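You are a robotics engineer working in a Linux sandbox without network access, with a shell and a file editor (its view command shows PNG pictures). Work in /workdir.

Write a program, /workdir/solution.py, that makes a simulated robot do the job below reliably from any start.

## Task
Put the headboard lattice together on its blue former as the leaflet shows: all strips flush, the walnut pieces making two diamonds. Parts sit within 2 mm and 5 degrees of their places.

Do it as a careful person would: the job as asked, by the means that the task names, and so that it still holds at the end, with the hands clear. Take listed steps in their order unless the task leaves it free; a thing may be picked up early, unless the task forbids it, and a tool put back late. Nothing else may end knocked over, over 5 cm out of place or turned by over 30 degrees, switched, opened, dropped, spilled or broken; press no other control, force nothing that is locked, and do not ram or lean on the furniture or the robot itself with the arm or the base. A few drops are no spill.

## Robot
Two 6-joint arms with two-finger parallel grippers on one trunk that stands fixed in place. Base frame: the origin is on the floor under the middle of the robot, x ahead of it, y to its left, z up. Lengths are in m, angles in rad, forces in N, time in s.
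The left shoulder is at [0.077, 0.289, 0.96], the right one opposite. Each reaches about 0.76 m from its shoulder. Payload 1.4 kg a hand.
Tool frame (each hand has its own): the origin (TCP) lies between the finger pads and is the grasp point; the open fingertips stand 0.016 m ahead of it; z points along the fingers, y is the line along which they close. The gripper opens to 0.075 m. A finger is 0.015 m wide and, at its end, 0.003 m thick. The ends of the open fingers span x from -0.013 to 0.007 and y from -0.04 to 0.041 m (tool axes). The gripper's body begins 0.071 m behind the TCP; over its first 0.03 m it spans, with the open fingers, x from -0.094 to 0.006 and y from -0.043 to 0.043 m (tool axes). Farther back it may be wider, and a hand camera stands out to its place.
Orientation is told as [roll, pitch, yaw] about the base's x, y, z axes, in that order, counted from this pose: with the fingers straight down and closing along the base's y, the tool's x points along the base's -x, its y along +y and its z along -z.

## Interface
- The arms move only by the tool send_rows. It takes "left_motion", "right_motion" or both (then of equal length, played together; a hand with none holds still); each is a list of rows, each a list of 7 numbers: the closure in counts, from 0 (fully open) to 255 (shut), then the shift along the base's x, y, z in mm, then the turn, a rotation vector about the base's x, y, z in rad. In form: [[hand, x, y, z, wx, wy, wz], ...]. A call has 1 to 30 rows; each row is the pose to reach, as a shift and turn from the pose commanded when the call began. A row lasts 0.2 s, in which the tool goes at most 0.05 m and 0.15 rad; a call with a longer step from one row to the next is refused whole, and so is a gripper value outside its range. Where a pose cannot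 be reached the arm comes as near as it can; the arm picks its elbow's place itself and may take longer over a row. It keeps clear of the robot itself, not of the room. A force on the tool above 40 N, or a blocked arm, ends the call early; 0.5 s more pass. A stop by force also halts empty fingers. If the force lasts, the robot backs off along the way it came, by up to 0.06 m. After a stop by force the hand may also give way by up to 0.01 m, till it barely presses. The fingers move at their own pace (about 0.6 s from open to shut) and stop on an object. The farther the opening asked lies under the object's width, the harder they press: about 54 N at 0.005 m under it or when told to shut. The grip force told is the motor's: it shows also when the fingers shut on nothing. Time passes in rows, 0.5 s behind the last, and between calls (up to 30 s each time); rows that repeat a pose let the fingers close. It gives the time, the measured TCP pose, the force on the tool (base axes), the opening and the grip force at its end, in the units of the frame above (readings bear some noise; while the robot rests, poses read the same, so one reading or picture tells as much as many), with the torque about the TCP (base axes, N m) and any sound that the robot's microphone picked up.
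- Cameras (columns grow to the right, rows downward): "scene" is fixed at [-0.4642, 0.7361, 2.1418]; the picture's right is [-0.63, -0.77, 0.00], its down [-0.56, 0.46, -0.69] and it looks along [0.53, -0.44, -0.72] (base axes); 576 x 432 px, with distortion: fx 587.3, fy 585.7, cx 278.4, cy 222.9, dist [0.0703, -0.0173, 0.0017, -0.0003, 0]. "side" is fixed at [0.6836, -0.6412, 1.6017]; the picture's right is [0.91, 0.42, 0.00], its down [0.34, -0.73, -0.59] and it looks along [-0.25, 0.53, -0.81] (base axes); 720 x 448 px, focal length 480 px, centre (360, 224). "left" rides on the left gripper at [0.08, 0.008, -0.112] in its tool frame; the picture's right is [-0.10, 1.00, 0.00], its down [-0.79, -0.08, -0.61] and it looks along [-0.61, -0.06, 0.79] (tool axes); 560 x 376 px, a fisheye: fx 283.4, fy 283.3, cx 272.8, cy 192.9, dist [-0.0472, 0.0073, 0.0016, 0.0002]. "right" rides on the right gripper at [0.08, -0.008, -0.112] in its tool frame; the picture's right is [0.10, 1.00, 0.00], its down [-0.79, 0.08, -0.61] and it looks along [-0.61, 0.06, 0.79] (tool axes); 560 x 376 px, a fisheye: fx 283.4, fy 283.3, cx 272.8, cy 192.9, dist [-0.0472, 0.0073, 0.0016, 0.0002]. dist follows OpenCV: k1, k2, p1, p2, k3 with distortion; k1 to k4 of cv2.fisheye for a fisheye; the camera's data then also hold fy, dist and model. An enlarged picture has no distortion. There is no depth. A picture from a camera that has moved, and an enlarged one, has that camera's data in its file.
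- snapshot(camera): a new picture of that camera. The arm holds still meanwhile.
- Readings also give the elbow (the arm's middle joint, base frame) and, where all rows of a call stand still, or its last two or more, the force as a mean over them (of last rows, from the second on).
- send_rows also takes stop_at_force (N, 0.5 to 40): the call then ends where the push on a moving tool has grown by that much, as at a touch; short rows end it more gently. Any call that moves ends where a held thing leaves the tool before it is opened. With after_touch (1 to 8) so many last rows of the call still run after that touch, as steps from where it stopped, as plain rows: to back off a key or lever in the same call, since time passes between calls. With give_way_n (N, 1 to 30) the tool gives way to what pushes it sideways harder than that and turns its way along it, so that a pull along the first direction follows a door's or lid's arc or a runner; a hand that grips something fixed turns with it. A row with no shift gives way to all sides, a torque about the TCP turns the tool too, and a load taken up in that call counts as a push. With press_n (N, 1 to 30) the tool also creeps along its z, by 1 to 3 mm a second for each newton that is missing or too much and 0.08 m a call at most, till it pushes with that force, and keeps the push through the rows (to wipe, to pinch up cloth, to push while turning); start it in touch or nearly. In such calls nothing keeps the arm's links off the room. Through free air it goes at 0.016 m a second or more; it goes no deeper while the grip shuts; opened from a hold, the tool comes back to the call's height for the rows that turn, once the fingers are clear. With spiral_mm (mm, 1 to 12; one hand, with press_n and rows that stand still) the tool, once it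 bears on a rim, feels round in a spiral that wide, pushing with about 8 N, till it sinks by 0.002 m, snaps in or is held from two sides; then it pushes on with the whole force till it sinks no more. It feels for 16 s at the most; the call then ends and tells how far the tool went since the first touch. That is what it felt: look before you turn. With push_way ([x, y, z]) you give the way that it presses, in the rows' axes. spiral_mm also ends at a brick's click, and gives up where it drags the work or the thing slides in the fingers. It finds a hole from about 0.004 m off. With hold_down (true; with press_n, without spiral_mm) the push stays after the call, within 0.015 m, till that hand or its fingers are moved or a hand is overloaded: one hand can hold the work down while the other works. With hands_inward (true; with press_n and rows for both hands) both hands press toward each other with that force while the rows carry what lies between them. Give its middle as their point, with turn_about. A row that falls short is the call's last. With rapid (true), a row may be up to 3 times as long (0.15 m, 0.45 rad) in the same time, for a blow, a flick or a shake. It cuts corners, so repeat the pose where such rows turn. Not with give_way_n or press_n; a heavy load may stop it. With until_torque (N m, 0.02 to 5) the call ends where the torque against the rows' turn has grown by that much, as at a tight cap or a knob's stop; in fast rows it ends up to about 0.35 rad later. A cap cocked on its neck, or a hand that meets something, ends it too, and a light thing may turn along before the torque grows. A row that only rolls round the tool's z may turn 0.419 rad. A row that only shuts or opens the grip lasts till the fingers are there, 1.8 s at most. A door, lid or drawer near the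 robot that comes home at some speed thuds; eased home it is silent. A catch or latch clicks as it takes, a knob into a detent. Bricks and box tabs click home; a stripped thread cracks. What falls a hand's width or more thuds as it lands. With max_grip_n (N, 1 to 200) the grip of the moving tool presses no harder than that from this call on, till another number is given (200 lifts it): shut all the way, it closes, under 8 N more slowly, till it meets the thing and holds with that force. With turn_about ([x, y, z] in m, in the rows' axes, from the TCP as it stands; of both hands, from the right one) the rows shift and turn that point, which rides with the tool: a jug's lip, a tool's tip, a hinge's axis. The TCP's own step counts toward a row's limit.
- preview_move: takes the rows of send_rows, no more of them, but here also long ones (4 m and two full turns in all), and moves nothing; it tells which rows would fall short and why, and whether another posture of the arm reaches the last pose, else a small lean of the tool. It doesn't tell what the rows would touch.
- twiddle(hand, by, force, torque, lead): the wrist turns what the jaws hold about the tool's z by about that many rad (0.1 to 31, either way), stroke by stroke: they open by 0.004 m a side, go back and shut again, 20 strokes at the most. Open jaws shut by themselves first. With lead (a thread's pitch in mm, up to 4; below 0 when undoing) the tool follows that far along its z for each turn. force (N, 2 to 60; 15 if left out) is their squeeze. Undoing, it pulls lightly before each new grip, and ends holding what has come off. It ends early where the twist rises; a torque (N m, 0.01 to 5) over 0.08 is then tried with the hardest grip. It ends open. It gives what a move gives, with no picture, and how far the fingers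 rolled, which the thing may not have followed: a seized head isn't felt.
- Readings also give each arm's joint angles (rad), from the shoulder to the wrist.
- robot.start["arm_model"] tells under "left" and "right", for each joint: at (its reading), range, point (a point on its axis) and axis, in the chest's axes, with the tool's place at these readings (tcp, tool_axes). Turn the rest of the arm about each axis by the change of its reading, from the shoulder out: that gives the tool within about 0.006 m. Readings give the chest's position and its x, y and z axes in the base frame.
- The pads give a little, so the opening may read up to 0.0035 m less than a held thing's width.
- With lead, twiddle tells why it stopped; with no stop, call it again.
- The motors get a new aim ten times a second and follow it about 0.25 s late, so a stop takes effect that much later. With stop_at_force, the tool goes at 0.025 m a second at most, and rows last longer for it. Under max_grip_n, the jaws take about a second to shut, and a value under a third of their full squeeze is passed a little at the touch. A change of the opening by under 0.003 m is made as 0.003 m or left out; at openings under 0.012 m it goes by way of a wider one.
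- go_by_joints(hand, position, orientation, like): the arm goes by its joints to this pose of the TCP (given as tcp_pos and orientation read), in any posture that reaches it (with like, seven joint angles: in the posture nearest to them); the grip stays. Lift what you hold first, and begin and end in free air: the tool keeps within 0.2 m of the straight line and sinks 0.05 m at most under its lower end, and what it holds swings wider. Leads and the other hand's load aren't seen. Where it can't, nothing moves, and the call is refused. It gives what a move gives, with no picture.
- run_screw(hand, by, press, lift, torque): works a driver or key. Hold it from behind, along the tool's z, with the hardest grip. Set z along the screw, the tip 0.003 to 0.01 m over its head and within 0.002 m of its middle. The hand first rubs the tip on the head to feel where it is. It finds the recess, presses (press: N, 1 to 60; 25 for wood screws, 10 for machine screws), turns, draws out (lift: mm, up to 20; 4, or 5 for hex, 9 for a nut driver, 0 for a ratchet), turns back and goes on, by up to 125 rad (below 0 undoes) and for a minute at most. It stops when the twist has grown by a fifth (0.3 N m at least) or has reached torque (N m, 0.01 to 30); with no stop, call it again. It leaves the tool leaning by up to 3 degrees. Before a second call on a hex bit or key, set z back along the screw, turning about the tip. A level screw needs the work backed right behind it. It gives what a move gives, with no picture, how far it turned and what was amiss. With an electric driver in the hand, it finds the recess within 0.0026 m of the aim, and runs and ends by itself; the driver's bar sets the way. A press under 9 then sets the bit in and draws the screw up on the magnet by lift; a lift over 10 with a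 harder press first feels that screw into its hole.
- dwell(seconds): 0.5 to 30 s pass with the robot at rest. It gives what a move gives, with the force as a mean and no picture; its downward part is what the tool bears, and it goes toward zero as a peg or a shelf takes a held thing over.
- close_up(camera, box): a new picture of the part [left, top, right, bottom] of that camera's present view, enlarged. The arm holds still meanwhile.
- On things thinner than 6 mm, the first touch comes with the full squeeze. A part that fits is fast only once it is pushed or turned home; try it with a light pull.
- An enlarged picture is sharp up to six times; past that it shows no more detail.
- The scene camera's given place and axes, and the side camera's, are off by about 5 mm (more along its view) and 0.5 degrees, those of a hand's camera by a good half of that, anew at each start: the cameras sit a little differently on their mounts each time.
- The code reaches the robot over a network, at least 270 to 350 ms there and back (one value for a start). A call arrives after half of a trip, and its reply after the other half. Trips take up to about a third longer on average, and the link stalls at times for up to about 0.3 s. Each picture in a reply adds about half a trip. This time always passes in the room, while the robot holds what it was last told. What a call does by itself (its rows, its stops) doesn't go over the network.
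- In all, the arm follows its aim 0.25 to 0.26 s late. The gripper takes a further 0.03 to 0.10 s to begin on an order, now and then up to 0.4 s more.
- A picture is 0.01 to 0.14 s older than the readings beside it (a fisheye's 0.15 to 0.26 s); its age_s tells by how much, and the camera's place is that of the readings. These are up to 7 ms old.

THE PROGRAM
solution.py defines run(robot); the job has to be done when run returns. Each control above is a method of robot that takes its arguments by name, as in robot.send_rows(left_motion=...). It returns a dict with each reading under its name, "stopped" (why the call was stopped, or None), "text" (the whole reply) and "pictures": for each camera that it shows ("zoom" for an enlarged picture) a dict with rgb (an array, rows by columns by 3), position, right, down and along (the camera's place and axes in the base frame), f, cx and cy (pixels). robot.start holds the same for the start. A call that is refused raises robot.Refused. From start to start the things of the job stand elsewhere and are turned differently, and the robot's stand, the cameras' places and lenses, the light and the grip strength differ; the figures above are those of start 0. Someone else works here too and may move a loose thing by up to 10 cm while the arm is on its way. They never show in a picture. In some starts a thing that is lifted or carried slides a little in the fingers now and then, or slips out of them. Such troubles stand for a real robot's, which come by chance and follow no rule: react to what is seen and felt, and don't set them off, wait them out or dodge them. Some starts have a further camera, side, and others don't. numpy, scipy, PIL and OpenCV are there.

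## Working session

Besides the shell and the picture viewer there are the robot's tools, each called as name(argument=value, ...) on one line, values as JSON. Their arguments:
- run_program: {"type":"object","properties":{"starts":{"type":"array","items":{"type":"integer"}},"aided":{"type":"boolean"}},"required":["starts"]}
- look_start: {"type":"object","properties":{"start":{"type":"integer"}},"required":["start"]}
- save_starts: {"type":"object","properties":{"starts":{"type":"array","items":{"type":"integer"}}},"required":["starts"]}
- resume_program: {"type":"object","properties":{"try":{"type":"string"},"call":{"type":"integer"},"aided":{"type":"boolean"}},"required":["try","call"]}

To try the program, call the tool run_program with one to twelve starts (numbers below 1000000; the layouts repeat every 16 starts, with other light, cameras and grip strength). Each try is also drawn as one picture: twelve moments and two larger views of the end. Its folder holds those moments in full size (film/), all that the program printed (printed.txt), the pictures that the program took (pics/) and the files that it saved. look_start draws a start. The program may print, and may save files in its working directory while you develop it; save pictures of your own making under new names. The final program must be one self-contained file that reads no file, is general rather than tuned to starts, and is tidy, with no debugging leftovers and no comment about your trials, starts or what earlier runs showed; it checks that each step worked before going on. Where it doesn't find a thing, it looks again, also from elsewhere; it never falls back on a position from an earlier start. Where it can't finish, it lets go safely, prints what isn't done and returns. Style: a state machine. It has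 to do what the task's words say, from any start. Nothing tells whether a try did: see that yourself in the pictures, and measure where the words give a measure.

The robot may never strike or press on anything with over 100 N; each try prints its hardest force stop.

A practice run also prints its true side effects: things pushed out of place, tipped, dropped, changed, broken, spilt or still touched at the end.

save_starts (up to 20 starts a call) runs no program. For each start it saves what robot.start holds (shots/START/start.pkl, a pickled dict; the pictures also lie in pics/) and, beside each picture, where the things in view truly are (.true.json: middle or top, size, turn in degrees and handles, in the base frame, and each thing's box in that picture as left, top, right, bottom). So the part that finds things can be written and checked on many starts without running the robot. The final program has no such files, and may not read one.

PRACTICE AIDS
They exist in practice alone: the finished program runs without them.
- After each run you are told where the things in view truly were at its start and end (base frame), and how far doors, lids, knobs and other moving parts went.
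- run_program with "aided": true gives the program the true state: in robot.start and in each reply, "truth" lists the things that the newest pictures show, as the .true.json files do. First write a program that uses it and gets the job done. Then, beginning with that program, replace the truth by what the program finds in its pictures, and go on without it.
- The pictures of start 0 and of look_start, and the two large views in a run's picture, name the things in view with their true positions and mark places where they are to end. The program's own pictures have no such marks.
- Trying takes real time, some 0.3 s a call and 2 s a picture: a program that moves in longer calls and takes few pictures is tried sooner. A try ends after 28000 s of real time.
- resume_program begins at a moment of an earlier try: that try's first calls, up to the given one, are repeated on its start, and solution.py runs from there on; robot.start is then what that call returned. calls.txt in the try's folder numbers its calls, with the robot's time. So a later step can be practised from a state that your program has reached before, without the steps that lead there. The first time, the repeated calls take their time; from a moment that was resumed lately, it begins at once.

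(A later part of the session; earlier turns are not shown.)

```bash
cd /workdir; cat src/f_scene.py src/g_seat.py
```

```text
# ---------------------------------------------------------------- what is where

class Place:
    """Where a part belongs, in the former's frame, and the leaflet's step that puts it there."""

    def __init__(self, step, kind, x, y, yaw):
        self.step, self.kind = step, kind
        self.pose = level(np.array((x, y, HEIGHT / 2)) * MM, yaw * DEG)
        self.name = f"the {kind.name} at x {x}, y {y} mm of the former"


PLACES = ([Place(2, LONG, x, 0, 90) for x in (70, 0, -70)]
          + [Place(3, SHORT, 0, y, 0) for y in (0, 70, -70, 140, -140)]
          + [Place(step, DIAGONAL, 35 * row, y, 45 * row * slant) for step, row in ((4, -1), (5, 1))
             for y, slant in ((-105, 1), (-35, -1), (35, 1), (105, -1))])
PLATE = 24 * MM


class Part:
    """A loose part, and how well it was seen."""

    def __init__(self, kind, pose, quality=1.0):
        self.kind, self.pose, self.quality = kind, pose, quality
        self.credit = quality + 0.15 * (kind is LONG)

    @property
    def body(self):
        return self.kind.shape, self.pose

    def covers(self, other):
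        inside = np.abs(apply(inv(self.pose), other.pose[:3, 3])) < (self.kind.length / 3, 0.014, 0.02)
        return inside.all() and self.kind.stuff == other.kind.stuff


class Load:
    """A part in an arm's fingers; hold is the hand's pose in the part's frame."""

    def __init__(self, arm, kind, hold, width):
        self.arm, self.kind, self.hold, self.width = arm, kind, hold, width

    @property
    def pose(self):
        return self.arm.pose @ inv(self.hold)

    @property
    def body(self):
        return self.kind.shape, self.pose

    @property
    def held(self):
        return -4.5 * MM < self.arm.reading("gripper_width") - self.width < 2 * MM

    def check(self):
        if not self.held:
            raise Trouble(f"the {self.kind.name} is not in the fingers")


class Scene:
    """The former, the places that are filled on it, and the loose parts that have been seen."""

    def __init__(self, former):
        self.former = self.home = former
        self.filled, self.loose = [], []

    def empty(self):
        return [place for place in PLACES if place not in self.filled]

    def assembly(self, without=None):
        """The former and what is in place on it, in the former's frame."""
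        return [(FORMER, np.eye(4))] + [(place.kind.shape, place.pose) for place in self.filled if place is not without]

    def bodies(self, former=None, without=None):
        former = self.former if former is None else former
        return [(shape, former @ at) for shape, at in self.assembly(without)]

    def needed(self):
        return collections.Counter(place.kind for place in self.empty())

    def missing(self):
        """The kinds of the parts that are still needed but have not been seen well."""
        return self.needed() - collections.Counter(part.kind for part in self.loose if part.quality > 0.55)

    def supply(self, kind):
        """The best seen loose parts of a kind, no more than are needed."""
        return sorted((part for part in self.loose if part.kind is kind), key=lambda part: -part.quality)[:self.needed()[kind]]

    def fill(self, place):
        self.filled.append(place)
        self.loose = [part for part in self.loose if part.kind in self.needed()]

    def corners(self, place):
        return apply(self.former @ place.pose, place.kind.shape.corners)

    def on_former(self, pose):
        x, y, _ = np.abs(apply(inv(self.former), pose[:3, 3]))
        return x < 0.095 and y < 0.18

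    def slid(self, way):
        for part in self.loose:
            part.pose = shift(way * self.on_former(part.pose)) @ part.pose
        self.former = shift(way) @ self.former

    def free(self, kind, pose):
        """Whether there is room for a loose part at a pose, beside the former and what is in place."""
        axis = apply(inv(self.former) @ pose, np.outer(np.linspace(-0.5, 0.5, 31) * kind.length, X))
        taken = (np.abs(axis) < (0.09, 0.175, 1)).all(1) & (axis[:, 2] < 0)
        for place in self.filled:
            taken |= (np.abs(apply(inv(place.pose), axis)) < (place.kind.length / 2, 0.008, 0.009)).all(1)
        return taken.mean() < 0.35

    def note(self, new):
        """Enters a loose part, unless the same wood has been seen better."""
        rivals = [part for part in self.loose if part.covers(new) or new.covers(part)]
        if all(new.credit >= part.credit for part in rivals):
            self.loose = [part for part in self.loose if part not in rivals] + [new]

    def see_former(self, picture, others=()):
        """The former's pose as it shows in a picture."""
        for radius, doubt in ((10, 0.005), (30, 0.02), (45, 0.03)):
            guess = self.former if radius < 45 else spot_former(picture, self.former[2, 3])
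            if guess is not None:
                guess = min((guess @ turn for turn in END_FOR_END), key=lambda pose: apart(pose, self.former))
                fit = Fit(picture, self.assembly(), guess, (doubt, doubt, 0.004, 0.015, 0.015, 4 * doubt), others, radius)
                if fit.quality > 0.5 and fit.count > 60:
                    self.former = level((*fit.pose[:2, 3], self.former[2, 3]), yaw_of(fit.pose))
                    return fit.pose
        raise Trouble("the former is not where it was")

    def see_loose(self, picture, point, kinds, on_top):
        """Enters the parts that show around a point of the board and, if asked, those that lie on the former."""
        for kind in kinds:
            fits = [fit for fit in find_parts(picture, kind, point, 0.3, self.bodies()) if not self.on_former(fit.pose)]
            if on_top:
                fits += [fit for fit in find_parts(picture, kind, self.former[:3, 3], 0.25, self.bodies(), (0, HEIGHT * MM))
                         if self.on_former(fit.pose)]
            for fit in fits:
                if self.free(kind, fit.pose):
                    self.note(Part(kind, fit.pose, fit.quality))

    def see_part(self, arm, kind, pose, others=()):
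        """A loose part's pose from a close look, or None."""
        corners = apply(pose, kind.shape.corners)
        picture, known = arm.look(corners), [*self.bodies(), *others]
        fit = fit_loose(picture, kind, pose, known)
        if fit.quality < 0.8:
            guesses = [shift(rot(Z * yaw_of(pose)) @ (x, y, 0) * MM) @ pose for x in (-10, 0, 10) for y in (-9, 0, 9)]
            fit = max((fit_loose(picture, kind, guess, known) for guess in guesses), key=lambda fit: fit.quality)
        if fit.quality < 0.7 and not others:
            foot = np.r_[fit.pose[:2, 3], corners[:, 2].min()]
            guesses = [level(foot + Z * height / 2, yaw_of(fit.pose)) @ roll for height, roll in kind.attitudes]
            other = likeliest([fit_loose(picture, kind, guess, known) for guess in guesses])
            fit = other if other.quality > fit.quality + 0.12 else fit
        marks = end_marks(picture, kind, fit.pose, known)
        sure = fit.quality > 0.6 if np.isnan(marks).all() else fit.quality > 0.4 and (marks > 0.9 - fit.quality).any()
        return fit.pose if sure and self.free(kind, fit.pose) else None

    def open_side(self, picture, kind, pose):
        """The level direction across a part that leads away from the board's edge, where it lies beside that."""
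        across = unit(np.cross(Z, pose[:3, 0]))
        points = pose[:3, 3] + np.outer(np.linspace(-0.4, 0.4, 12) * kind.length, pose[:3, 0])
        greens = []
        for side in (1, -1):
            tone, stuff = picture.plan_view(points + np.multiply.outer((18, 24, 30), side * across * MM)[:, None], self.bodies())
            greens.append(materials(tone[stuff == OTHER])[:, GREEN].sum() / ((stuff == OTHER).sum() + 1))
        return across if greens[0] < greens[1] else -across

    def see_hold(self, picture, load, former=None):
        """Finds out how a part sits in the fingers now."""
        group, hand, known = [(load.kind.shape, inv(load.hold))], load.arm.pose, self.bodies(former)
        fit = Fit(picture, group, hand, (2 * MM, 1 * MM, 2 * MM, 0.02, 0.02, 0.02), known, 6)
        for slips in (itertools.product((-4, 0, 4), (-3, 3), (0,)), itertools.product((-8, 0, 8), (0,), (-20, -8, 0, 8, 20))):
            if fit.quality < 0.75:
                guesses = [hand @ shift((x * MM, 0, z * MM)) @ turn_about(Y * turn * DEG) for x, z, turn in slips]
                slipped = max((Fit(picture, group, guess, (4 * MM, 1 * MM, 3 * MM, 0.02, 0.04, 0.02), known, 10)
                               for guess in guesses), key=lambda other: other.quality - 10 * apart(other.pose, hand))
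                fit = slipped if slipped.quality - 10 * apart(slipped.pose, hand) > fit.quality + 0.06 else fit
        if fit.quality > 0.4:
            load.hold = load.hold @ inv(fit.pose) @ hand

    def see_place(self, picture, former, place, within):
        """How high (mm) the two ends of a part stand over its place, or None if that does not show to within so much."""
        doubt = (0.5 * MM, 0.5 * MM, 8 * MM, 0.02, 8 * MM / place.kind.length, 0.5 * MM / place.kind.length)
        at, others = former @ place.pose, self.bodies(former, place)
        fits = [Fit(picture, [(place.kind.shape, np.eye(4))], at, doubt, others, radius) for radius in (4, 14)]
        fit = fits[int(fits[1].quality > fits[0].quality + 0.1)]
        if fit.quality < 0.5:
            return None
        ends = np.outer((1, -1), X * place.kind.length / 2)
        offsets = (apply(inv(at) @ fit.pose, ends) - ends) / MM
        levers = np.c_[[Z, Z], np.cross(ends, Z)]
        unsure = np.sqrt(np.diag(levers @ fit.spread @ levers.T)) / MM
        return offsets[:, 2] if np.abs(offsets[:, :2]).max() < 2 and unsure.max() < within else None

    def occupied(self, picture, former, place):
        """Whether a part's wood shows at its place, where the plate would show without it."""
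        points = np.outer(np.linspace(-0.4, 0.4, 40) * place.kind.length, X) + Z * HEIGHT / 2 * MM
        tone, stuff = picture.plan_view(apply(former @ place.pose, points)[None], self.bodies(former, place))
        chance = materials(tone[stuff == BLUE])
        return chance[:, BLUE].sum() <= 0.5 * len(chance)


# ---------------------------------------------------------------- seating by touch

class Seating:
    """Guides a held part into its place, along the walls that it meets.

    A stance tells, in the place's frame (mm, degrees, N), where the part's underside is meant to be and how
    hard it is to push: x along it, ya, za and yb, zb at its two bearing points a and b, and its roll.
    signs mirrors the frame, which chooses the end that goes in first and the side that it comes from.
    """

    NAMES = ("x", "ya", "za", "yb", "zb", "roll", "fx", "fya", "fza", "fyb", "fzb")

    def __init__(self, scene, load, at, signs=(1, 1)):
        self.scene, self.load, self.arm, self.at = scene, load, load.arm, at
        self.place, self.mirror = scene.former @ at, np.diag([*signs, 1.0, 1.0])
        self.points = np.array([(side * load.kind.bearing, 0, -HEIGHT / 2 * MM) for side in (1, -1)])
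        self.stance = np.zeros(len(self.NAMES))

    def hand_at(self, stance):
        x, ya, za, yb, zb = np.array(stance[:5]) * MM
        slope, foot = np.array([0, zb - za, ya - yb]) / (2 * self.load.kind.bearing), self.points.mean(0)
        pose = shift((x, (ya + yb) / 2, (za + zb) / 2)) @ turn_about(slope, foot) @ turn_about(X * stance[5] * DEG, foot)
        return self.place @ self.mirror @ pose @ self.mirror @ self.load.hold

    def stance_at(self, hand):
        pose = self.mirror @ inv(self.place) @ hand @ inv(self.load.hold) @ self.mirror
        a, b = (apply(pose, self.points) - self.points) / MM
        return np.r_[(a[0] + b[0]) / 2, a[1:], b[1:], np.arctan2(pose[2, 1], pose[2, 2]) / DEG]

    @property
    def now(self):
        """Where the part has got to."""
        return types.SimpleNamespace(**dict(zip(self.NAMES, self.stance_at(self.arm.pose))))

    def command(self, stance):
        hand = self.hand_at(stance)
        forces = np.array([stance[6:9], (0, *stance[9:])]) @ (self.place @ self.mirror)[:3, :3].T
        levers = apply(hand @ inv(self.load.hold) @ self.mirror, self.points) - hand[:3, 3]
        return self.arm.pushing(hand, np.r_[forces.sum(0), np.cross(levers, forces).sum(0)])

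    def play(self, *moves):
        """Plays moves of (rows, changes of the stance) in one go."""
        path = [self.command(self.stance)]
        for rows, changes in moves:
            begin, end = self.stance, self.stance.copy()
            end[[self.NAMES.index(name) for name in changes]] = list(changes.values())
            path += [self.command(stance) for stance in np.linspace(begin, end, rows + 1)[1:]]
            self.stance = end
        self.arm.play(path + path[-1:] * 2)

    def look(self):
        """Sees anew where the place is and how the part sits in the fingers."""
        self.load.check()
        picture = self.arm.look()
        former = self.scene.see_former(picture, [self.load.body])
        self.scene.see_hold(picture, self.load, former)
        self.place = former @ self.at

    def hover(self, *stance):
        """Comes down to a stance in free air, ending on the way down so that the joints' friction is always the same."""
        above = shift(Z * 12 * MM)
        self.arm.travel(above @ self.hand_at(stance), self.scene.former[2, 3] + CARRYING_HEIGHT)
        self.look()
        self.arm.settle(above @ self.hand_at(stance), 4 * MM, 2 * MM, 2)
        self.arm.glide(self.hand_at(stance), 2 * MM)
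        self.stance = np.r_[self.stance_at(self.arm.pose), np.zeros(5)]

    def until(self, done, searches):
        """Plays one list of moves after the other until the part has got where it should, or else backs out."""
        for moves in searches:
            self.play(*moves)
            if self.load.held and done(self.now):
                return
            if not self.load.held:
                break
        self.play((8, dict(zip(self.NAMES, np.r_[self.stance_at(self.arm.pose), np.zeros(5)]))), (12, dict(za=40, zb=40)))
        raise Trouble(f"the {self.load.kind.name} does not go in")

    def rests_at(self, height):
        """Corrects the hold by what touch tells: the part bears at this height."""
        command, stance = self.hand_at(self.stance), self.stance_at(self.arm.pose)
        stance[[2, 4]] -= np.clip(stance[[2, 4]] - height, -2, 5)
        self.load.hold = self.load.hold @ inv(self.hand_at(stance)) @ self.arm.pose
        self.stance[:6] = self.stance_at(command)

    def nudges(self):
        """Moves that work the part along under a light push, harder where it sticks, and back once it is past its place."""
        way, force = 1, 2.0
        for _ in range(9):
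            now = self.now
            way = -way if way * now.x > 5 else way
            yield [(8, dict(x=now.x + 4 * way, za=now.za - 1.5, zb=now.zb - 1.5, fx=way * force)), (3, {}),
                   (5, dict(za=now.za - 4, zb=now.zb - 4, fx=0))]
            force = min(force + (abs(self.now.x - now.x) < 2.5), 5.5)

    def push_home(self):
        """Presses the part down, rocking it while it sticks, and lets go."""
        easy = dict(x=0, ya=0, yb=0, za=0, zb=0, roll=0, fx=0, fya=0, fyb=0, fza=-0.5, fzb=-0.5)
        rocking = [(5, dict(fx=side, fya=side / 2, fyb=side / 2, roll=side, fza=-2.5, fzb=-2.5)) for side in (-1.5, 1.5)]
        self.until(lambda now: max(now.za, now.zb) < 4.5, (
            [(8, dict(easy, fza=-1.5, fzb=-1.5)), (4, easy)],
            [*rocking, (5, easy)],
            [*rocking, *rocking, (5, easy)]))
        self.arm.let_go(self.load.width, shift(Z * 1 * MM) @ self.hand_at(np.zeros(6)))

    def long_strip(self):
        """One end is swept into its slot and pushed to the slot's root, then the other is swept in."""
        self.hover(-7, -5, 16, -5, 28, -6)
        ease = 6, dict(ya=0, za=3, roll=-4, fya=0)
        self.until(lambda now: now.za < 5.5, (
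            [(6, dict(x=-7, ya=-5, za=8, yb=-5, zb=20, roll=-6, fza=-1)), (14, dict(ya=2, za=5, fya=1.2)), ease],
            [(14, dict(ya=4, roll=-6, fya=2.5)), ease],
            [(20, dict(ya=-4, roll=3, fya=-2.5)), ease]))
        ease = 6, dict(yb=0, zb=3, roll=-1, fyb=0, fx=1.5)
        self.until(lambda now: now.zb < 5.5, (
            [(10, dict(x=0.5, za=2, zb=16, fza=-0.5, fx=2.5)), (8, dict(zb=9, fzb=-1.0)),
             (16, dict(yb=2, zb=6, fyb=1.8)), ease],
            [(16, dict(yb=4, roll=-4, fyb=3, fx=3.5)), ease],
            [(22, dict(yb=-4, roll=3, fyb=-3, fx=3.5)), ease]))

    def short_strip(self):
        """It is swept sideways into the long strips' notches, then slid along until its own notches drop."""
        self.hover(-11, -4, 26, -4, 26, -5)
        ease = 6, dict(ya=0, yb=0, za=11, zb=10, roll=0, fya=0, fyb=0)
        self.until(lambda now: now.za + now.zb < 2 * 17, (
            [(6, dict(x=-11, ya=-4, yb=-4, za=19, zb=19, roll=-5, fza=-0.7, fzb=-0.7)),
             (16, dict(ya=2, yb=2, za=15, zb=15, fya=1, fyb=1)), (4, dict(roll=-1, za=12, zb=12)), ease],
            [(8, dict(ya=3, yb=0, roll=-3, fya=2, fyb=0)), (10, dict(ya=0, yb=3, fya=0, fyb=2)), ease],
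            [(18, dict(ya=-3, yb=-3, roll=3, fya=-1.5, fyb=-1.5)), ease]))
        self.rests_at(HEIGHT / 2)
        sweep = [(4, dict(za=9, zb=9)), (18, dict(x=1, za=8, zb=7, fx=2.5)), (5, dict(x=0, za=4, zb=4, fx=0))]
        self.until(lambda now: now.za + now.zb < 2 * 6, itertools.chain([sweep], self.nudges()))

    def diagonal(self):
        """One point is dipped into the cell and pushed into its corner, then the other is swung over its own."""
        self.hover(-9, 0, 25, -2, 31, 0)
        ease = 7, dict(x=0, yb=0, za=9, zb=10, roll=0, fx=0.3, fza=-0.5, fzb=-1.5)

        def swing(side, push):
            return [(14, dict(x=1, yb=-2 * side, za=13, zb=19, roll=-3 * side, fx=push, fza=0, fzb=-0.5)),
                    (4, dict(za=12, zb=16, fx=0.6 * push, fzb=-1.5)), (16, dict(yb=push * side)), ease]

        self.until(lambda now: now.zb < 15, (
            [(8, dict(x=-9, ya=0, yb=-2, za=13, zb=19, roll=-3, fzb=-0.5)), *swing(1, 2)],
            [(6, dict(zb=7, fzb=-2))], swing(-1, 3), swing(1, 4)))


def push(arm, goal, force, way=np.zeros(3)):
    """Comes straight down to a pose, presses there, goes along a way, and rises."""
    above, command = arm.pose, arm.pushing(goal, np.r_[-Z * force, 0, 0, 0])
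    arm.play([above, *line(above, goal, 3 * MM), *line(goal, command, 3 * MM), command, command])
    start = arm.pose
    for _ in range(10):
        if gap(start, arm.pose)[:3] @ way < 0.9 * way @ way:
            before, command = command, shift(way / 7) @ command
            arm.play([before, *line(before, command, 2 * MM), command])
    arm.play([command, *line(command, shift(Z * 0.015) @ arm.pose, 3 * MM)])


def drag(arm, goal, lever):
    """Slides what the hand holds over the board, with as much force as that takes; lever leads to its middle."""
    start, step = arm.pose, gap(arm.pose, goal)
    length, way = np.linalg.norm(step[:3]), unit(step[:3])
    wrench = np.r_[way, np.cross(lever * (1, 1, 0), way)]
    stance = np.zeros(2)

    def go(distance, force):
        rows = int(abs(distance - stance[0]) / (4 * MM) + abs(force - stance[1]) / 0.6) + 2
        path = [arm.pushing(moved(start, step * d / length), wrench * f) for d, f in np.linspace(stance, (distance, force), rows)]
        arm.play(path + path[-1:] * 2)
        stance[:] = distance, force
        return gap(start, arm.pose)[:3] @ way

    done, force = 0.0, 4.0
    while done < length - 6 * MM and force < 11.5:
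        before, done = done, go(min(done + 8 * MM, length), force)
        force += 1 if done - before < 4 * MM else -1 if done - before > 15 * MM else 0
    go(done - 3 * MM, 0)
```

```bash
cd /workdir; cat src/h_plan.py
```

```text
# ---------------------------------------------------------------- planning

# Where a part can rest on the work so far, to be taken anew or by the other hand (in the former's frame).
RESTS = {LONG: [level(np.array((x, 0, 19)) * MM, np.pi / 2) for x in (-35, 35)],
         SHORT: [level(np.array((-20, y, 30)) * MM) for y in (-105, -35, 35, 105)],
         DIAGONAL: [level(np.array((x + 20 * sx, y + 20 * sy, 30)) * MM, -sx * sy * 45 * DEG)
                    for x, sx in ((-70, 1), (0, -1)) for y in (-70, 0, 70) for sy in (1, -1)]}
LEANS = np.arange(-20, 41, 5) * DEG
PLATFORM_EDGE = np.array([0.162, 0.858])  # x and z of the front edge of the robot's own platform
BULK = np.array([(-25, 23, -72, 50), (-25, -23, -72, 50), (80, 0, -134, 36)]) * MM     # balls round gripper and camera
LYING_DEPTH = 7                           # mm that the fingertips go down beside a lying part
SHOVE = 50 * MM                           # how far a hemmed-in part is shoved
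HANDY_X = 0.47                            # where the arms reach all over the former
HOPELESS, DETOUR = np.inf, 2.0            # costs


def face_toward(direction):
    """Which long side of a part (0 is its top) looks along a direction of its own frame."""
    return round(np.arctan2(-direction[1], direction[2]) / (np.pi / 2)) % 4


def cheapest(options):
    """The (cost, ...) tuple with the least cost."""
    return min(options, key=lambda option: option[0], default=(HOPELESS, None, None))


class Grasp:
    """The hand's pose in a part's frame, before the fingers shut (approach) and after (hold).

    A skewed hand reaches farther; as its fingers shut, they tip a standing part or swing a lying one into line.
    """

    def __init__(self, kind, face, along, heading, lean, depth, skew=0.0):
        lying, across = face % 2, abs(np.sin(heading)) > 0.5
        top, self.width = (kind.width, HEIGHT * MM) if lying else (HEIGHT * MM, (PITCH - NOTCH) * MM if across else kind.width)
        self.opening = opening_for(self.width)
        if lying:
            self.opening = (self.opening - 2 * MM) / np.cos(skew) + 20 * MM * abs(np.tan(skew))
        elif not across:
            self.opening += 6 * MM + 8 * MM * abs(skew)
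        point = np.array([along, 0, top / 2 - depth + 5.5 * MM * abs(np.sin(lean))])
        roll, turn = turn_about(X * face * np.pi / 2), turn_about((Z if lying else X) * skew, point)
        self.hold, self.approach = roll @ hand_pose(point, heading, lean), roll @ turn @ hand_pose(point, heading, lean)
        self.back = (roll @ turn)[:3, 2]
        self.cost = 0.3 * (lean / (35 * DEG) - 0.2) ** 2 + 0.3 * abs(along) / kind.length + 3 * abs(skew)

    def before(self, pose, distance):
        """The hand's pose on its way to a part at this pose."""
        return pose @ shift(self.back * distance) @ self.approach


@functools.cache
def grasps(kind, face, shallow=False, skewed=False):
    """Ways to take a part by one of its four long sides; an upright long strip is taken by two notches."""
    if kind is LONG and face == 0:
        return [Grasp(kind, 0, along * MM, heading * DEG, lean, 9 * MM)
                for along in (-35, 35) for heading in (-90, 90) for lean in LEANS]
    depth, skews = (LYING_DEPTH, (30, 50)) if face % 2 else (9.5 if shallow or skewed or kind is SHORT else 13, (20, 35))
    tilts = itertools.product(LEANS[4::2], np.outer((1, -1), skews).ravel()) if skewed else itertools.product(LEANS, (0,))
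    return [Grasp(kind, face, along * MM, heading, lean, depth * MM, skew * DEG) for lean, skew in tilts
            for along in ((0, -9, 9, -26, 26) if kind is DIAGONAL else (-35, 35)) for heading in (0, np.pi)]


def edge_points(bodies):
    return np.vstack([np.zeros((0, 3))] + [apply(pose, shape.points[::2]) for shape, pose in bodies])


def clearance(arm, pose, opening, points):
    """How near the hand and its camera come to any of some points."""
    local = apply(inv(pose), points[np.linalg.norm(points - pose[:3, 3], axis=1) < 0.2])
    faces = np.array(hand_shape(round(opening, 3)).faces)
    hand = (np.tensordot(local, faces[..., :3], (1, 2)) + faces[..., 3]).max(2)
    camera = np.linalg.norm(local - arm.told_mount[:3, 3], axis=1) - 25 * MM
    return min(hand.min(initial=1), camera.min(initial=1))


def posture_cost(arm, pose):
    """The strain of a posture; it is hopeless where the hand would meet the robot's platform or its own upper arm."""
    cost = arm.strain(pose)
    joints = arm.solve(pose) if cost < 2 else None
    if joints is None or joints[2] - joints[3] > 2.35:
        return HOPELESS
    balls = apply(inv(arm.correction(joints, arm.errors)) @ pose, BULK[:, :3])
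    if (np.linalg.norm(np.maximum(balls[:, ::2] - PLATFORM_EDGE, 0), axis=1) < BULK[:, 3]).any():
        return HOPELESS
    return cost + 1.5 * (joints[2] > 2.45 and -arm.sign * joints[5] > 1.7)


def pose_cost(arm, pose, opening, points):
    """How awkward it is for an arm to come down to a pose among obstacles."""
    cost = posture_cost(arm, pose) + arm.strain(shift(Z * 0.03) @ pose)
    if cost > 2 or (pose[:3, :3] @ arm.told_mount[:3, 3])[2] < 0.04:
        return HOPELESS
    room = clearance(arm, pose, opening, points)
    return cost + 2 * max(0, 1 - room / (6 * MM)) ** 2 if room > -1 * MM else HOPELESS


class Planner:
    """Weighs the ways in which the arms can bring a part to a place."""

    def __init__(self, arms, scene, shunned):
        self.arms, self.scene, self.shunned = arms, scene, shunned
        self.lattice, self.assembly = edge_points(scene.bodies()[1:]), edge_points(scene.bodies())
        self.takings, self.rests, self.meetings = {}, {}, {}

    def setting(self, load, at):
        """The cost of setting a held part down at a pose on the former, and that pose turned to suit the hand."""
        return cheapest((2 * pose_cost(load.arm, self.scene.former @ at @ turn @ load.hold, opening_for(load.width),
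                                       self.lattice), at @ turn) for turn in END_FOR_END)

    def taking(self, kind, pose, skewed=False):
        """The (cost, arm, grasp) of each way to take the part that lies at a pose, the best first."""
        key = pose.tobytes(), skewed
        if key not in self.takings:
            others = [part.body for part in self.scene.loose if part.pose is not pose]
            points = np.vstack([self.assembly, edge_points(others)])
            sunk = apply(pose, kind.shape.corners)[:, 2].min() < self.scene.former[2, 3] - PLATE - 4 * MM
            ways = []
            for arm, grasp in itertools.product(self.arms, grasps(kind, face_toward(pose[2]), bool(sunk), skewed)):
                hand = pose @ grasp.approach
                cost = grasp.cost + pose_cost(arm, hand, grasp.opening, points)
                if cost < HOPELESS:
                    ways.append((cost + sum(max(0, 1 - apart(hand, other) / 0.08) for other in self.shunned), arm, grasp))
            self.takings[key] = sorted(ways, key=lambda way: way[0])
        return self.takings[key]

    def fetching(self, kind, pose, onward, skewed=False, bound=HOPELESS):
        """The best (cost, arm, grasp) for taking a part, if onward(load, bound) tells the cost of going on."""
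        best = HOPELESS, None, None
        for cost, arm, grasp in self.taking(kind, pose, skewed):
            limit = min(best[0] - 0.1, bound) - cost
            if limit > 0:
                best = cheapest([best, (cost + onward(Load(arm, kind, grasp.hold, grasp.width), limit), arm, grasp)])
        return best

    def resting(self, load, place):
        """The best (cost, pose on the former) for putting a held part down on its way to a place."""
        if place not in self.rests:
            self.rests[place] = [(self.fetching(place.kind, self.scene.former @ at,
                                                lambda again, _: self.setting(again, place.pose)[0])[0], at)
                                 for at in RESTS[place.kind]]
        best = HOPELESS, None
        for onward, at in sorted(self.rests[place], key=lambda rest: rest[0]):
            if onward < best[0] - 0.1:
                cost, at = self.setting(load, at)
                best = cheapest([best, (onward + cost / 2, at)])
        return best

    def setting_aside(self, load, origin):
        """A pose on the former, or beside it where the part came from, at which a held part can be laid down."""
        face = face_toward(-load.hold[:, 2])
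        half = HEIGHT * MM / 2 if face % 2 == 0 else load.kind.width / 2
        origin = inv(self.scene.former) @ origin
        spots = [level((*origin[:2, 3], -PLATE + half), yaw_of(origin))] * (not self.scene.on_former(self.scene.former @ origin))
        spots += [shift(Z * (half - HEIGHT * MM / 2)) @ at for at in RESTS[load.kind]]
        return cheapest(self.setting(load, spot @ turn_about(-X * face * np.pi / 2)) for spot in spots)[1]

    def meeting(self, load):
        """The best (cost, part's pose in the air, grasp) for the other hand to take a part a quarter turn round."""
        key = load.arm, load.hold.tobytes()
        if key not in self.meetings:
            taker, solids = other_arm(self.arms, load.arm), hand_shape(load.width + 0.012).corners.reshape(-1, 8, 1, 3)
            giver = apply(load.hold, np.linspace(solids, solids.swapaxes(1, 2), 8).reshape(-1, 3))
            faces = (1, 3) if face_toward(-load.hold[:, 2]) == 2 else (0, 2) if load.kind is DIAGONAL else (0,)
            best = HOPELESS, None, None
            for grasp in sorted((grasp for face in faces for grasp in grasps(load.kind, face)), key=lambda g: g.cost):
                room = clearance(taker, grasp.hold, grasp.opening, giver)
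                cost = grasp.cost + max(0, 1 - room / (15 * MM))
                if room > 4 * MM and cost < best[0] - 0.2:
                    best = cheapest([best, *((cost + strain, pose, grasp) for strain, pose in self.trysts(load, taker, grasp))])
            self.meetings[key] = best
        return self.meetings[key]

    def trysts(self, load, taker, grasp):
        """The (strain, part's pose) for places in the air where both hands come from above."""
        up = unit(-load.hold[:3, 2] - grasp.hold[:3, 2])
        side = unit(np.cross(up, X))
        tilt = frame(np.array([np.cross(side, up), side, up]))
        height = self.scene.former[2, 3] + 0.08 + load.kind.length / 3
        for x, y, yaw in itertools.product((0.33, 0.4), (-0.06, 0, 0.06), range(0, 360, 20)):
            pose = level((x, y, height), yaw * DEG) @ tilt
            if load.arm.sign * (pose @ load.hold)[1, 2] < -0.2:
                strain = posture_cost(load.arm, pose @ load.hold)
                if strain < 1:
                    yield strain + sum(posture_cost(taker, grasp.before(pose, back)) for back in (0, 0.04)), pose

    def routing(self, load, place, bound=HOPELESS):
        """The best (cost, state, where) for a held part's next step toward a place."""
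        if face_toward(-load.hold[:, 2]) != 0:
            cost, *where = self.meeting(load) if bound > 2 * DETOUR else (HOPELESS,)
            return 2 * DETOUR + cost, State.HAND_OVER, where
        cost, at = self.setting(load, place.pose)
        if min(cost, bound) <= DETOUR:
            return cost, State.SEAT, at
        detour, rest = self.resting(load, place)
        return cheapest([(cost, State.SEAT, at), (DETOUR + detour, State.LAY_DOWN, rest)])

    def choice(self, parts, places):
        """The best (cost, part, place, arm, grasp); the easy ways are tried before the others."""
        best, farthest = (HOPELESS, None, None, None, None), max(part.pose[0, 3] for part in parts)
        for bound, skewed in ((1, False), (2 * DETOUR, False), (2 * DETOUR, True), (HOPELESS, False), (HOPELESS, True)):
            for (rank, place), part in itertools.product(enumerate(places), parts):
                handicap = 0.2 * rank + 20 * (farthest - part.pose[0, 3]) * (part.kind is LONG)
                limit = min(bound, best[0] - 0.1) - handicap
                if limit > 0:
                    cost, *way = self.fetching(part.kind, part.pose, lambda load, rest: self.routing(load, place, rest)[0],
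                                               skewed, limit)
                    best = cheapest([best, (cost + handicap, part, place, *way)])
            if best[0] < bound:
                break
        return best

    def shoving(self, part):
        """The best (cost, arm, grasp) for setting the shut fingers down behind a lying part's end."""
        points, options = edge_points(self.scene.bodies() + [other.body for other in self.scene.loose]), []
        for arm, end, heading, lean in itertools.product(self.arms, (1, -1), (0, np.pi), LEANS):
            grasp = Grasp(part.kind, face_toward(part.pose[2]), end * (part.kind.length / 2 + 18 * MM), heading, lean, LYING_DEPTH * MM)
            cost = pose_cost(arm, part.pose @ grasp.hold, 0, points) + posture_cost(arm, part.pose @ shift(-X * end * SHOVE) @ grasp.hold)
            options.append((cost + grasp.cost, arm, grasp))
        return cheapest(options)

    def room_for(self, goal, margin):
        """Whether the former can be slid straight to a pose without pushing a loose part or crowding it."""
        for part in self.scene.loose:
            points = edge_points([part.body])
            gaps = [np.max(np.abs(apply(inv(pose), points)[:, :2]) - (0.095, 0.18), 1).min()
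                    for pose in [self.scene.former, *line(self.scene.former, goal, 0.01)]]
            needed = margin + 10 * MM * (part.kind is LONG)
            if gaps[0] > -5 * MM and (min(gaps) < min(gaps[0] - MM, 5 * MM) or gaps[-1] < min(gaps[0] - MM, needed)):
                return False
        return True

    def nearer(self, margin):
        """A pose of the former that is well nearer to the robot and free, or None."""
        former = self.scene.former
        goals = (shift((-x, y * MM, 0)) @ former for x in np.arange(former[0, 3] - HANDY_X, 0.047, -0.01)
                 for y in sorted(range(-36, 37, 4), key=abs))
        return next((goal for goal in goals if self.room_for(goal, margin)), None)

    def handle(self, goal):
        """The best (cost, place, arm, grasp) for holding a part that is in place while the former slides."""
        options = []
        for place in self.scene.filled:
            if place.kind is not DIAGONAL:
                points = edge_points(self.scene.bodies(without=place)[1:] + [part.body for part in self.scene.loose])
                for arm, grasp in itertools.product(self.arms, grasps(place.kind, 0)):
                    hand = place.pose @ grasp.hold
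                    cost = grasp.cost + 10 * abs(hand[1, 3]) + posture_cost(arm, goal @ hand)
                    if cost < 2:
                        cost += pose_cost(arm, self.scene.former @ hand, opening_for(grasp.width), points)
                        options.append((cost, place, arm, grasp))
        return cheapest(options)
```

```bash
cd /workdir; cat src/i_job.py
```

```text
# ---------------------------------------------------------------- the job

PLATE_HEIGHT = 0.763                      # a first guess; the pictures settle it
FORMER_DOUBT = (0.03, 0.03, 0.03, 0.1, 0.1, 0.1)
FLUSH, PRESSED_FLUSH = 1.2, 1.8           # mm that a part may seem to stand proud, before and after pressing it
PATIENCE = 12                             # troubles in a row before giving up
# Points of the board to look at (from the former's middle), and the way to look across them, in degrees:
# all round the former first, then wherever a part may have got to.
VIEWS = ((-0.12, -0.31, 90), (0.06, -0.3, 90), (-0.17, 0, 0), (-0.05, 0.29, 90),
         (-0.05, 0.38, 90), (-0.05, 0.22, 90), (-0.2, -0.15, 0), (-0.05, -0.22, 90), (0, -0.4, 90), (0, 0, 0), (-0.2, 0.15, 0),
         (-0.15, -0.33, 0), (0.05, -0.33, 0), (0.1, 0.3, 45), (-0.15, 0.33, 135), (0, -0.5, 90), (0, 0.48, 90), (0.15, 0, 0))
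CLEAR_RAY = np.array([0, -0.38, 1])       # through the middle of what a camera sees beyond the fingertips


class State(enum.Enum):
    CALIBRATE = "learn the arms' errors from the former"
    CHOOSE = "choose the next part and place"
    SURVEY = "find the loose parts"
    MAKE_ROOM = "shove a lying part's end, so that it swings clear of the edge beside it"
    PICK = "pick a part up"
    ROUTE = "find a way on for the held part"
    HAND_OVER = "hand the part over, to turn it upright"
    LAY_DOWN = "lay the part down, to take it anew"
    SEAT = "guide the part into its place"
    CHECK = "see whether the part sits flush"
    INSPECT = "look the lattice over"
    PRESS = "press a part down"
    SLIDE = "slide the former"
    RECOVER = "get clear after a trouble"
    FINISH = "let go and clear the hands"
    END = "end"


class Job:
    """The state machine: each state is a method that returns the next state."""

    def __init__(self, robot):
        readings = dict(robot.start)
        self.robot = robot
        self.left, self.right = self.arms = [Arm(robot, readings, side) for side in ("left", "right")]
        self.scene = Scene(level((0.5, 0, PLATE_HEIGHT)))
        self.calibrated = self.reviewed = False
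        self.arm, self.place = self.right, PLACES[0]           # what is being worked with and on
        self.part = self.grasp = self.load = self.where = None
        self.lost = None                                       # where a part was last, that has to be found again
        self.unchecked = []                                    # filled places that have yet to be seen flush
        self.doubtful = set()                                  # and those that never were
        self.shunned = []                                      # poses of the hand from which a part was not got
        self.tries = collections.Counter()

    def run(self, state=State.CALIBRATE):
        while state is not State.END:
            try:
                state = getattr(self, state.name.lower())()
            except (Trouble, self.robot.Refused) as trouble:
                print(f"Could not {state.value}: {trouble}")
                progress = len(self.scene.filled)
                self.tries[progress] += 1
                state = (State.END if state is State.FINISH else
                         State.RECOVER if self.tries[progress] <= PATIENCE else State.FINISH)
        for place in [*self.scene.empty(), *self.doubtful.union(self.unchecked)]:
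            print(f"Not done: {place.name}")

    # ---- helpers

    @property
    def clear_height(self):
        return self.scene.former[2, 3] + CARRYING_HEIGHT + 10 * MM

    def planner(self):
        return Planner(self.arms, self.scene, self.shunned)

    def park(self, arm):
        goal = hand_pose(arm.base * (1, 1, 0) + (0.2, arm.sign * 0.17, PLATE_HEIGHT + 0.19), arm.sign * 30 * DEG)
        if np.linalg.norm(gap(arm.pose, goal)[:3]) > 0.04:
            arm.travel(goal, self.clear_height)

    def use(self, arm):
        self.park(other_arm(self.arms, arm))
        self.arm = arm
        return arm

    def look_at(self, point, across, distance, slant=5, detail=None):
        """A picture from above a point, looking along a heading or against it, with the narrowed fingers out of the way."""
        options = []
        for arm, back, turn, lean, nearer in itertools.product(self.arms, (0, 180), (0, -25, 25, -50, 50), (5, -10, 20, 35), (0, 0.06, 0.12)):
            target = point + unit(arm.base - point) * (1, 1, 0) * nearer
            pose = arm.sighting_pose(target, distance, (across + back + turn) * DEG, lean * DEG, ray=CLEAR_RAY)
            options.append((abs(turn) / 100 + abs(lean - slant) / 80 + 8 * nearer + 0.15 * (arm is not self.arm)
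                            + max(0, -0.05 - arm.sign * pose[1, 3]) * 5 + max(0.3, arm.strain(pose)), arm, pose))
        options.sort(key=lambda option: option[0])
        arm, pose = next((option[1:] for option in options if posture_cost(*option[1:]) < HOPELESS), (None, None))
        if arm is None:
            raise Trouble("no hand gets there to look")
        self.use(arm).opening = 13 * MM
        arm.travel(pose, self.clear_height)
        return arm.look(detail)

    def vet(self, picture):
        """Ticks off the parts that a picture shows flush; tells how high the first one's ends stand, and if it is there."""
        scene, places = self.scene, self.unchecked
        former = scene.see_former(picture)
        heights = [scene.see_place(picture, former, place, 0.9 if i else 2) for i, place in enumerate(places)]
        self.unchecked = [place for place, ends in zip(places, heights) if ends is None or
                          max(ends.mean(), 0.77 * ends.max()) > (PRESSED_FLUSH if self.tries[State.PRESS, place] else FLUSH)]
        return heights[0], scene.occupied(picture, former, places[0])

    def take(self, arm, kind, grasp, locate):
        """Comes down on a part, whose pose locate() tells from a fresh look, and shuts the fingers on it."""
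        pose = locate()
        for opening in (grasp.opening, (grasp.opening + grasp.width) / 2 + MM):
            arm.settle(grasp.before(pose, 0.02), 2 * MM, tries=2)
            if opening < arm.opening:
                arm.grip(opening)
            pose = locate()
            goal = pose @ grasp.approach
            arm.glide(goal, 5 * MM)
            arm.settle(goal, 1.8 * MM, tries=1)
            if gap(goal, arm.pose)[:3] @ pose[:3, :3] @ grasp.back < 4.5 * MM and apart(arm.pose, goal) < 8 * MM:
                break
        else:
            raise Trouble(f"the fingers do not get down beside the {kind.name}")
        arm.settle(goal, 1.8 * MM, tries=1)
        miss = inv(goal) @ arm.pose
        arm.grip(0)
        load = Load(arm, kind, grasp.hold @ shift(miss[:3, 3] * (1, 0, 1)) @ turn_about(Y * rotvec(miss[:3, :3])), grasp.width)
        load.check()
        return load

    def locator(self, arm, part, others=()):
        """A function that finds a loose part anew from where the arm stands."""
        def locate():
            pose = self.scene.see_part(arm, part.kind, part.pose, others)
            if pose is None:
                raise Trouble(f"the {part.kind.name} is not where it was")
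            before, part.pose = part.pose, pose
            if face_toward(before[2]) != face_toward(pose[2]) and not others:
                self.scene.note(Part(part.kind, pose))
                self.lost = None
                raise Trouble(f"the {part.kind.name} lies otherwise than it seemed")
            return pose
        return locate

    # ---- states

    def calibrate(self):
        calibration = None
        for arm in (self.right, self.left):
            picture, fit = self.find_former(self.use(arm))
            calibration = calibration or Calibration(self.arms, level((*fit.pose[:2, 3], PLATE_HEIGHT), yaw_of(fit.pose)))
            calibration.add(arm, picture, fit)
            for turn, lean, roll, distance in ((45, 0, 0, 0.35), (50, 20, -20, 0.3), (0, 0, 15, 0.37), (0, 25, 0, 0.3),
                                               (-55, 0, 0, 0.35), (-30, 15, 20, 0.32)):
                target = calibration.former[:3, 3]
                poses = (arm.sighting_pose(target + unit(arm.base - target) * (1, 1, 0) * back, distance,
                                           arm.bearing(target) + arm.sign * turn * DEG,
                                           (lean + more) * DEG, arm.sign * roll * DEG)
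                         for back, more in ((0, 0), (0.03, 5), (0.06, 10), (0.1, 10), (0.14, 15)))
                pose = next((pose for pose in poses if arm.strain(pose) < 0.7), None)
                if pose is not None:
                    arm.travel(pose, self.clear_height)
                    picture = arm.look()
                    fit = Fit(picture, [(FORMER, np.eye(4))], calibration.former, FORMER_DOUBT, radius=30)
                    if fit.quality > 0.5 and fit.count > 60:
                        calibration.add(arm, picture, fit)
        self.scene, self.calibrated = Scene(calibration.former), True
        return State.CHOOSE

    def find_former(self, arm):
        for x, y, yaw in ((0.38, 0.1, -10), (0.34, 0.03, -35), (0.36, 0.25, 0), (0.3, 0.15, -15)):
            place = (x, arm.sign * y, PLATE_HEIGHT + 0.22)
            arm.travel(hand_pose(place, arm.sign * yaw * DEG, 12 * DEG), self.clear_height)
            picture = arm.look()
            guess = spot_former(picture, PLATE_HEIGHT)
            if guess is not None:
                arm.cast_of_light = arm.cast_of_light + colour_cast(picture, guess)
                picture = arm.look()
                fit = Fit(picture, [(FORMER, np.eye(4))], guess, FORMER_DOUBT, radius=45)
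                if fit.quality > 0.5 and fit.count > 60:
                    return picture, fit
        raise Trouble("the former is not to be seen")

    def choose(self):
        scene, empty = self.scene, self.scene.empty()
        if self.unchecked:
            return State.INSPECT
        if not empty:
            if apart(scene.former, scene.home) > 0.03 and self.tries[State.SLIDE] < 8:
                self.where = scene.home
                return State.SLIDE
            if self.reviewed:
                return State.FINISH
            self.unchecked, self.doubtful, self.reviewed = list(scene.filled), set(), True
            return State.INSPECT
        places = [place for place in empty if place.step == empty[0].step]
        parts = scene.supply(places[0].kind)
        if not parts or self.lost is not None:
            return State.SURVEY
        planner = self.planner()
        cost, self.part, self.place, arm, self.grasp = planner.choice(
            [part for part in parts if scene.on_former(part.pose)] or parts, places)
        if scene.filled and self.tries[State.SLIDE] < 5 and (cost > 1.5 or places[0].kind is not LONG):
            self.where = planner.nearer((17 if cost < HOPELESS else 12) * MM)
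            if self.where is not None:
                return State.SLIDE
        if cost == HOPELESS:
            scene.loose = [part for part in scene.loose if part not in parts]
            raise Trouble(f"no {places[0].kind.name} can be brought to its place")
        self.use(arm)
        failures = sum(np.linalg.norm(gap(hand, self.part.pose)[:3]) < self.part.kind.length * 0.6 for hand in self.shunned)
        if face_toward(self.part.pose[2]) % 2 and failures > self.tries[State.MAKE_ROOM, len(scene.filled)]:
            return State.MAKE_ROOM
        return State.PICK

    def survey(self):
        scene, needed, lost = self.scene, self.scene.empty()[0].kind, self.lost
        turn = 37 * self.tries[State.SURVEY]
        aside = rot(Z * turn * DEG) @ X * 0.03 * bool(turn)
        views = [(scene.home[:3, 3] + (x, y, -PLATE) + aside, across) for x, y, across in VIEWS]
        if lost is not None:
            point = np.r_[lost[:2, 3], views[0][0][2]]
            views.sort(key=lambda view: np.linalg.norm(view[0] - point))
            views.insert(0, (point, yaw_of(lost) / DEG + 90))
        for point, across in views:
            picture = self.look_at(point, across, 0.36)
            scene.see_loose(picture, point, {*scene.missing(), needed}, on_top=self.tries[State.PICK] > 0)
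            if not scene.missing():
                break
        self.lost = None
        self.tries[State.SURVEY] += 1
        if not scene.supply(needed):
            raise Trouble(f"no {needed.name} is to be seen")
        return State.CHOOSE

    def make_room(self):
        scene, part = self.scene, self.part
        self.tries[State.MAKE_ROOM, len(scene.filled)] += 1
        cost, arm, grasp = self.planner().shoving(part)
        if cost == HOPELESS:
            return State.PICK
        scene.loose.remove(part)
        self.lost, self.use(arm).opening = part.pose, WIDE
        arm.travel(grasp.before(part.pose, 0.04), self.clear_height)
        pose = self.locator(arm, part)()
        aside, along = -scene.open_side(arm.look(), part.kind, pose), -np.sign(grasp.hold[0, 3]) * pose[:3, 0]
        start = shift(aside * 4 * MM) @ pose @ grasp.hold
        arm.grip(0)
        arm.settle(shift(Z * 0.02) @ start, 2 * MM)
        push(arm, start, 1.5, along * SHOVE + aside * 6 * MM)
        arm.rise(0.035)
        self.lost = shift(along * SHOVE) @ pose
        return State.CHOOSE

    def pick(self):
        arm, part, grasp = self.arm, self.part, self.grasp
        self.tries[State.PICK] += 1
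        self.scene.loose.remove(part)
        self.lost, arm.opening = part.pose, grasp.opening
        self.shunned.append(part.pose @ grasp.approach)
        arm.travel(grasp.before(part.pose, 0.035), self.clear_height)
        self.load = self.take(arm, part.kind, grasp, self.locator(arm, part))
        arm.rise(0.04)
        self.load.check()
        self.shunned.pop()
        self.lost = None
        return State.ROUTE

    def route(self):
        load = self.load
        if load.kind is DIAGONAL and face_toward(-load.hold[:, 2]) == 2:
            load.hold = turn_about(X * np.pi) @ load.hold
        self.tries[load] += 1
        if self.tries[load] <= 3:
            self.scene.see_hold(load.arm.look(), load)
            cost, state, self.where = self.planner().routing(load, self.place)
            if cost < HOPELESS:
                return state
        self.where = self.planner().setting_aside(load, self.part.pose)
        self.tries[len(self.scene.filled)] += 1
        return State.LAY_DOWN

    def hand_over(self):
        load, (pose, grasp) = self.load, self.where
        giver, taker = load.arm, other_arm(self.arms, load.arm)
        giver.travel(pose @ load.hold, pose[2, 3] - 0.02)
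        load.check()
        taker.opening = grasp.opening
        taker.travel(grasp.before(load.pose, 0.04), pose[2, 3])
        others = [(hand_shape(load.width), giver.pose)]
        self.load = self.take(taker, load.kind, grasp, self.locator(taker, Part(load.kind, load.pose), others))
        giver.grip(load.width + 16 * MM)
        giver.glide(giver.pose @ shift(-Z * 0.04), 8 * MM)
        self.use(taker)
        self.load.check()
        return State.ROUTE

    def lay_down(self):
        scene, load, arm = self.scene, self.load, self.load.arm
        arm.travel(shift(Z * 0.02) @ scene.former @ self.where @ load.hold, self.clear_height)
        load.check()
        pose = scene.former @ self.where
        if scene.on_former(pose):
            pose = scene.see_former(arm.look(), [load.body]) @ self.where
        arm.settle(shift(Z * 10 * MM) @ pose @ load.hold, 2 * MM, 3 * MM, 2)
        arm.glide(shift(-Z * 3 * MM) @ pose @ load.hold, 2 * MM)
        scene.note(Part(load.kind, load.pose))
        self.load = None
        arm.let_go(load.width, arm.pose)
        return State.CHOOSE

    def seat(self):
        scene, load, at = self.scene, self.load, self.scene.former @ self.where
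        inward = inv(at)[:3, :3] @ (load.arm.base - at[:3, 3])
        signs = np.where((load.hold[0, 3] if load.kind is LONG else inward[0], inward[1]) > np.zeros(2), 1, -1)
        signs *= ((1, 1), (1, -1), (-1, 1), (-1, -1))[self.tries[self.place] % 4]
        self.tries[self.place] += 1
        seating = Seating(scene, load, self.where, signs)
        self.unchecked = list(scene.filled)
        {LONG: seating.long_strip, SHORT: seating.short_strip, DIAGONAL: seating.diagonal}[load.kind]()
        seating.push_home()
        scene.fill(self.place)
        self.load, self.unchecked, self.reviewed = None, [self.place] + self.unchecked * (self.tries[self.place] > 1), False
        return State.CHECK

    def check(self):
        self.arm.grip(WIDE)
        self.vet(self.arm.look(self.scene.corners(self.unchecked[0])))
        return State.CHOOSE

    def inspect(self):
        scene, place = self.scene, self.unchecked[0]
        at, sights = scene.former @ place.pose, []
        for turn in (90, 45, 135):
            picture = self.look_at(at[:3, 3], yaw_of(at) / DEG + turn, 0.2 + place.kind.length / 4, 22, scene.corners(place))
            sights.append(self.vet(picture))
            if place not in self.unchecked:
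                return State.CHOOSE
        there = sum(there for _, there in sights) > 1
        self.tries[State.PRESS, place] += 1
        presses = self.tries[State.PRESS, place]
        if there and presses % 3:
            slope = sum(ends[0] - ends[1] for ends, _ in sights if ends is not None) or (-1) ** presses
            self.where = apply(place.pose, (0.35 * place.kind.length * np.sign(slope), 0, HEIGHT / 2 * MM))
            return State.PRESS
        self.unchecked.remove(place)
        if there and (presses > 3 or place.kind is not scene.filled[-1].kind):
            self.doubtful.add(place)
            return State.CHOOSE
        scene.filled.remove(place)
        if there:
            scene.note(Part(place.kind, at))
        else:
            self.lost = at
        raise Trouble(f"{place.name} is not in its place")

    def press(self):
        scene = self.scene
        point = apply(scene.former, self.where)
        cost, arm, pose = cheapest((posture_cost(arm, pose) + abs(lean) / 100, arm, pose) for arm in self.arms for lean in range(-10, 35, 5)
                                   for pose in [hand_pose(point, arm.bearing(point), lean * DEG)])
        if cost == HOPELESS:
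            raise Trouble("it is out of reach")
        self.use(arm).opening = 0
        arm.travel(shift(Z * 0.04) @ pose, self.clear_height)
        pose[:3, 3] = apply(scene.see_former(arm.look()), self.where)
        arm.settle(shift(Z * 0.022) @ pose, 1.5 * MM)
        push(arm, pose, 8)
        arm.rise(0.025)
        return State.CHECK

    def slide(self):
        scene, goal = self.scene, self.where
        self.tries[State.SLIDE] += 1
        cost, *choice = self.planner().handle(goal)
        if cost == HOPELESS:
            raise Trouble("there is nothing to hold it by")
        place, arm, grasp = choice
        self.use(arm).opening = opening_for(grasp.width)
        arm.travel(grasp.before(scene.former @ place.pose, 0.035), self.clear_height)
        self.unchecked = [place]
        load = self.take(arm, place.kind, grasp, lambda: scene.see_former(arm.look()) @ place.pose)
        start = arm.pose
        drag(arm, goal @ inv(scene.former) @ start, scene.former[:3, 3] - start[:3, 3])
        scene.slid(gap(scene.former, arm.pose @ inv(start) @ scene.former)[:3] * (1, 1, 0))
        arm.let_go(load.width, arm.pose)
        return State.CHECK

    def recover(self):
        if self.load and not self.load.held:
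            self.lost, self.load = self.load.pose, None
        for arm in self.arms:
            if not (self.load and self.load.arm is arm):
                if arm.opening == 0:
                    arm.grip(opening_for(arm.reading("gripper_width")))
                if arm.pose[2, 3] < self.clear_height - 0.02 or self.load and apart(arm.pose, self.load.arm.pose) < 0.25:
                    arm.glide(arm.pose @ shift(-Z * 0.04), 6 * MM)
        if self.load:
            arm = self.use(self.load.arm)
            arm.rise(self.clear_height - 0.02 - arm.pose[2, 3])
        return State.ROUTE if self.load else State.CHOOSE if self.calibrated else State.CALIBRATE

    def finish(self):
        if self.load and self.load.held:
            self.where = self.planner().setting_aside(self.load, self.part.pose)
            self.lay_down()
        for arm in self.arms:
            self.park(arm)
        return State.END


def run(robot):
    Job(robot).run()
```

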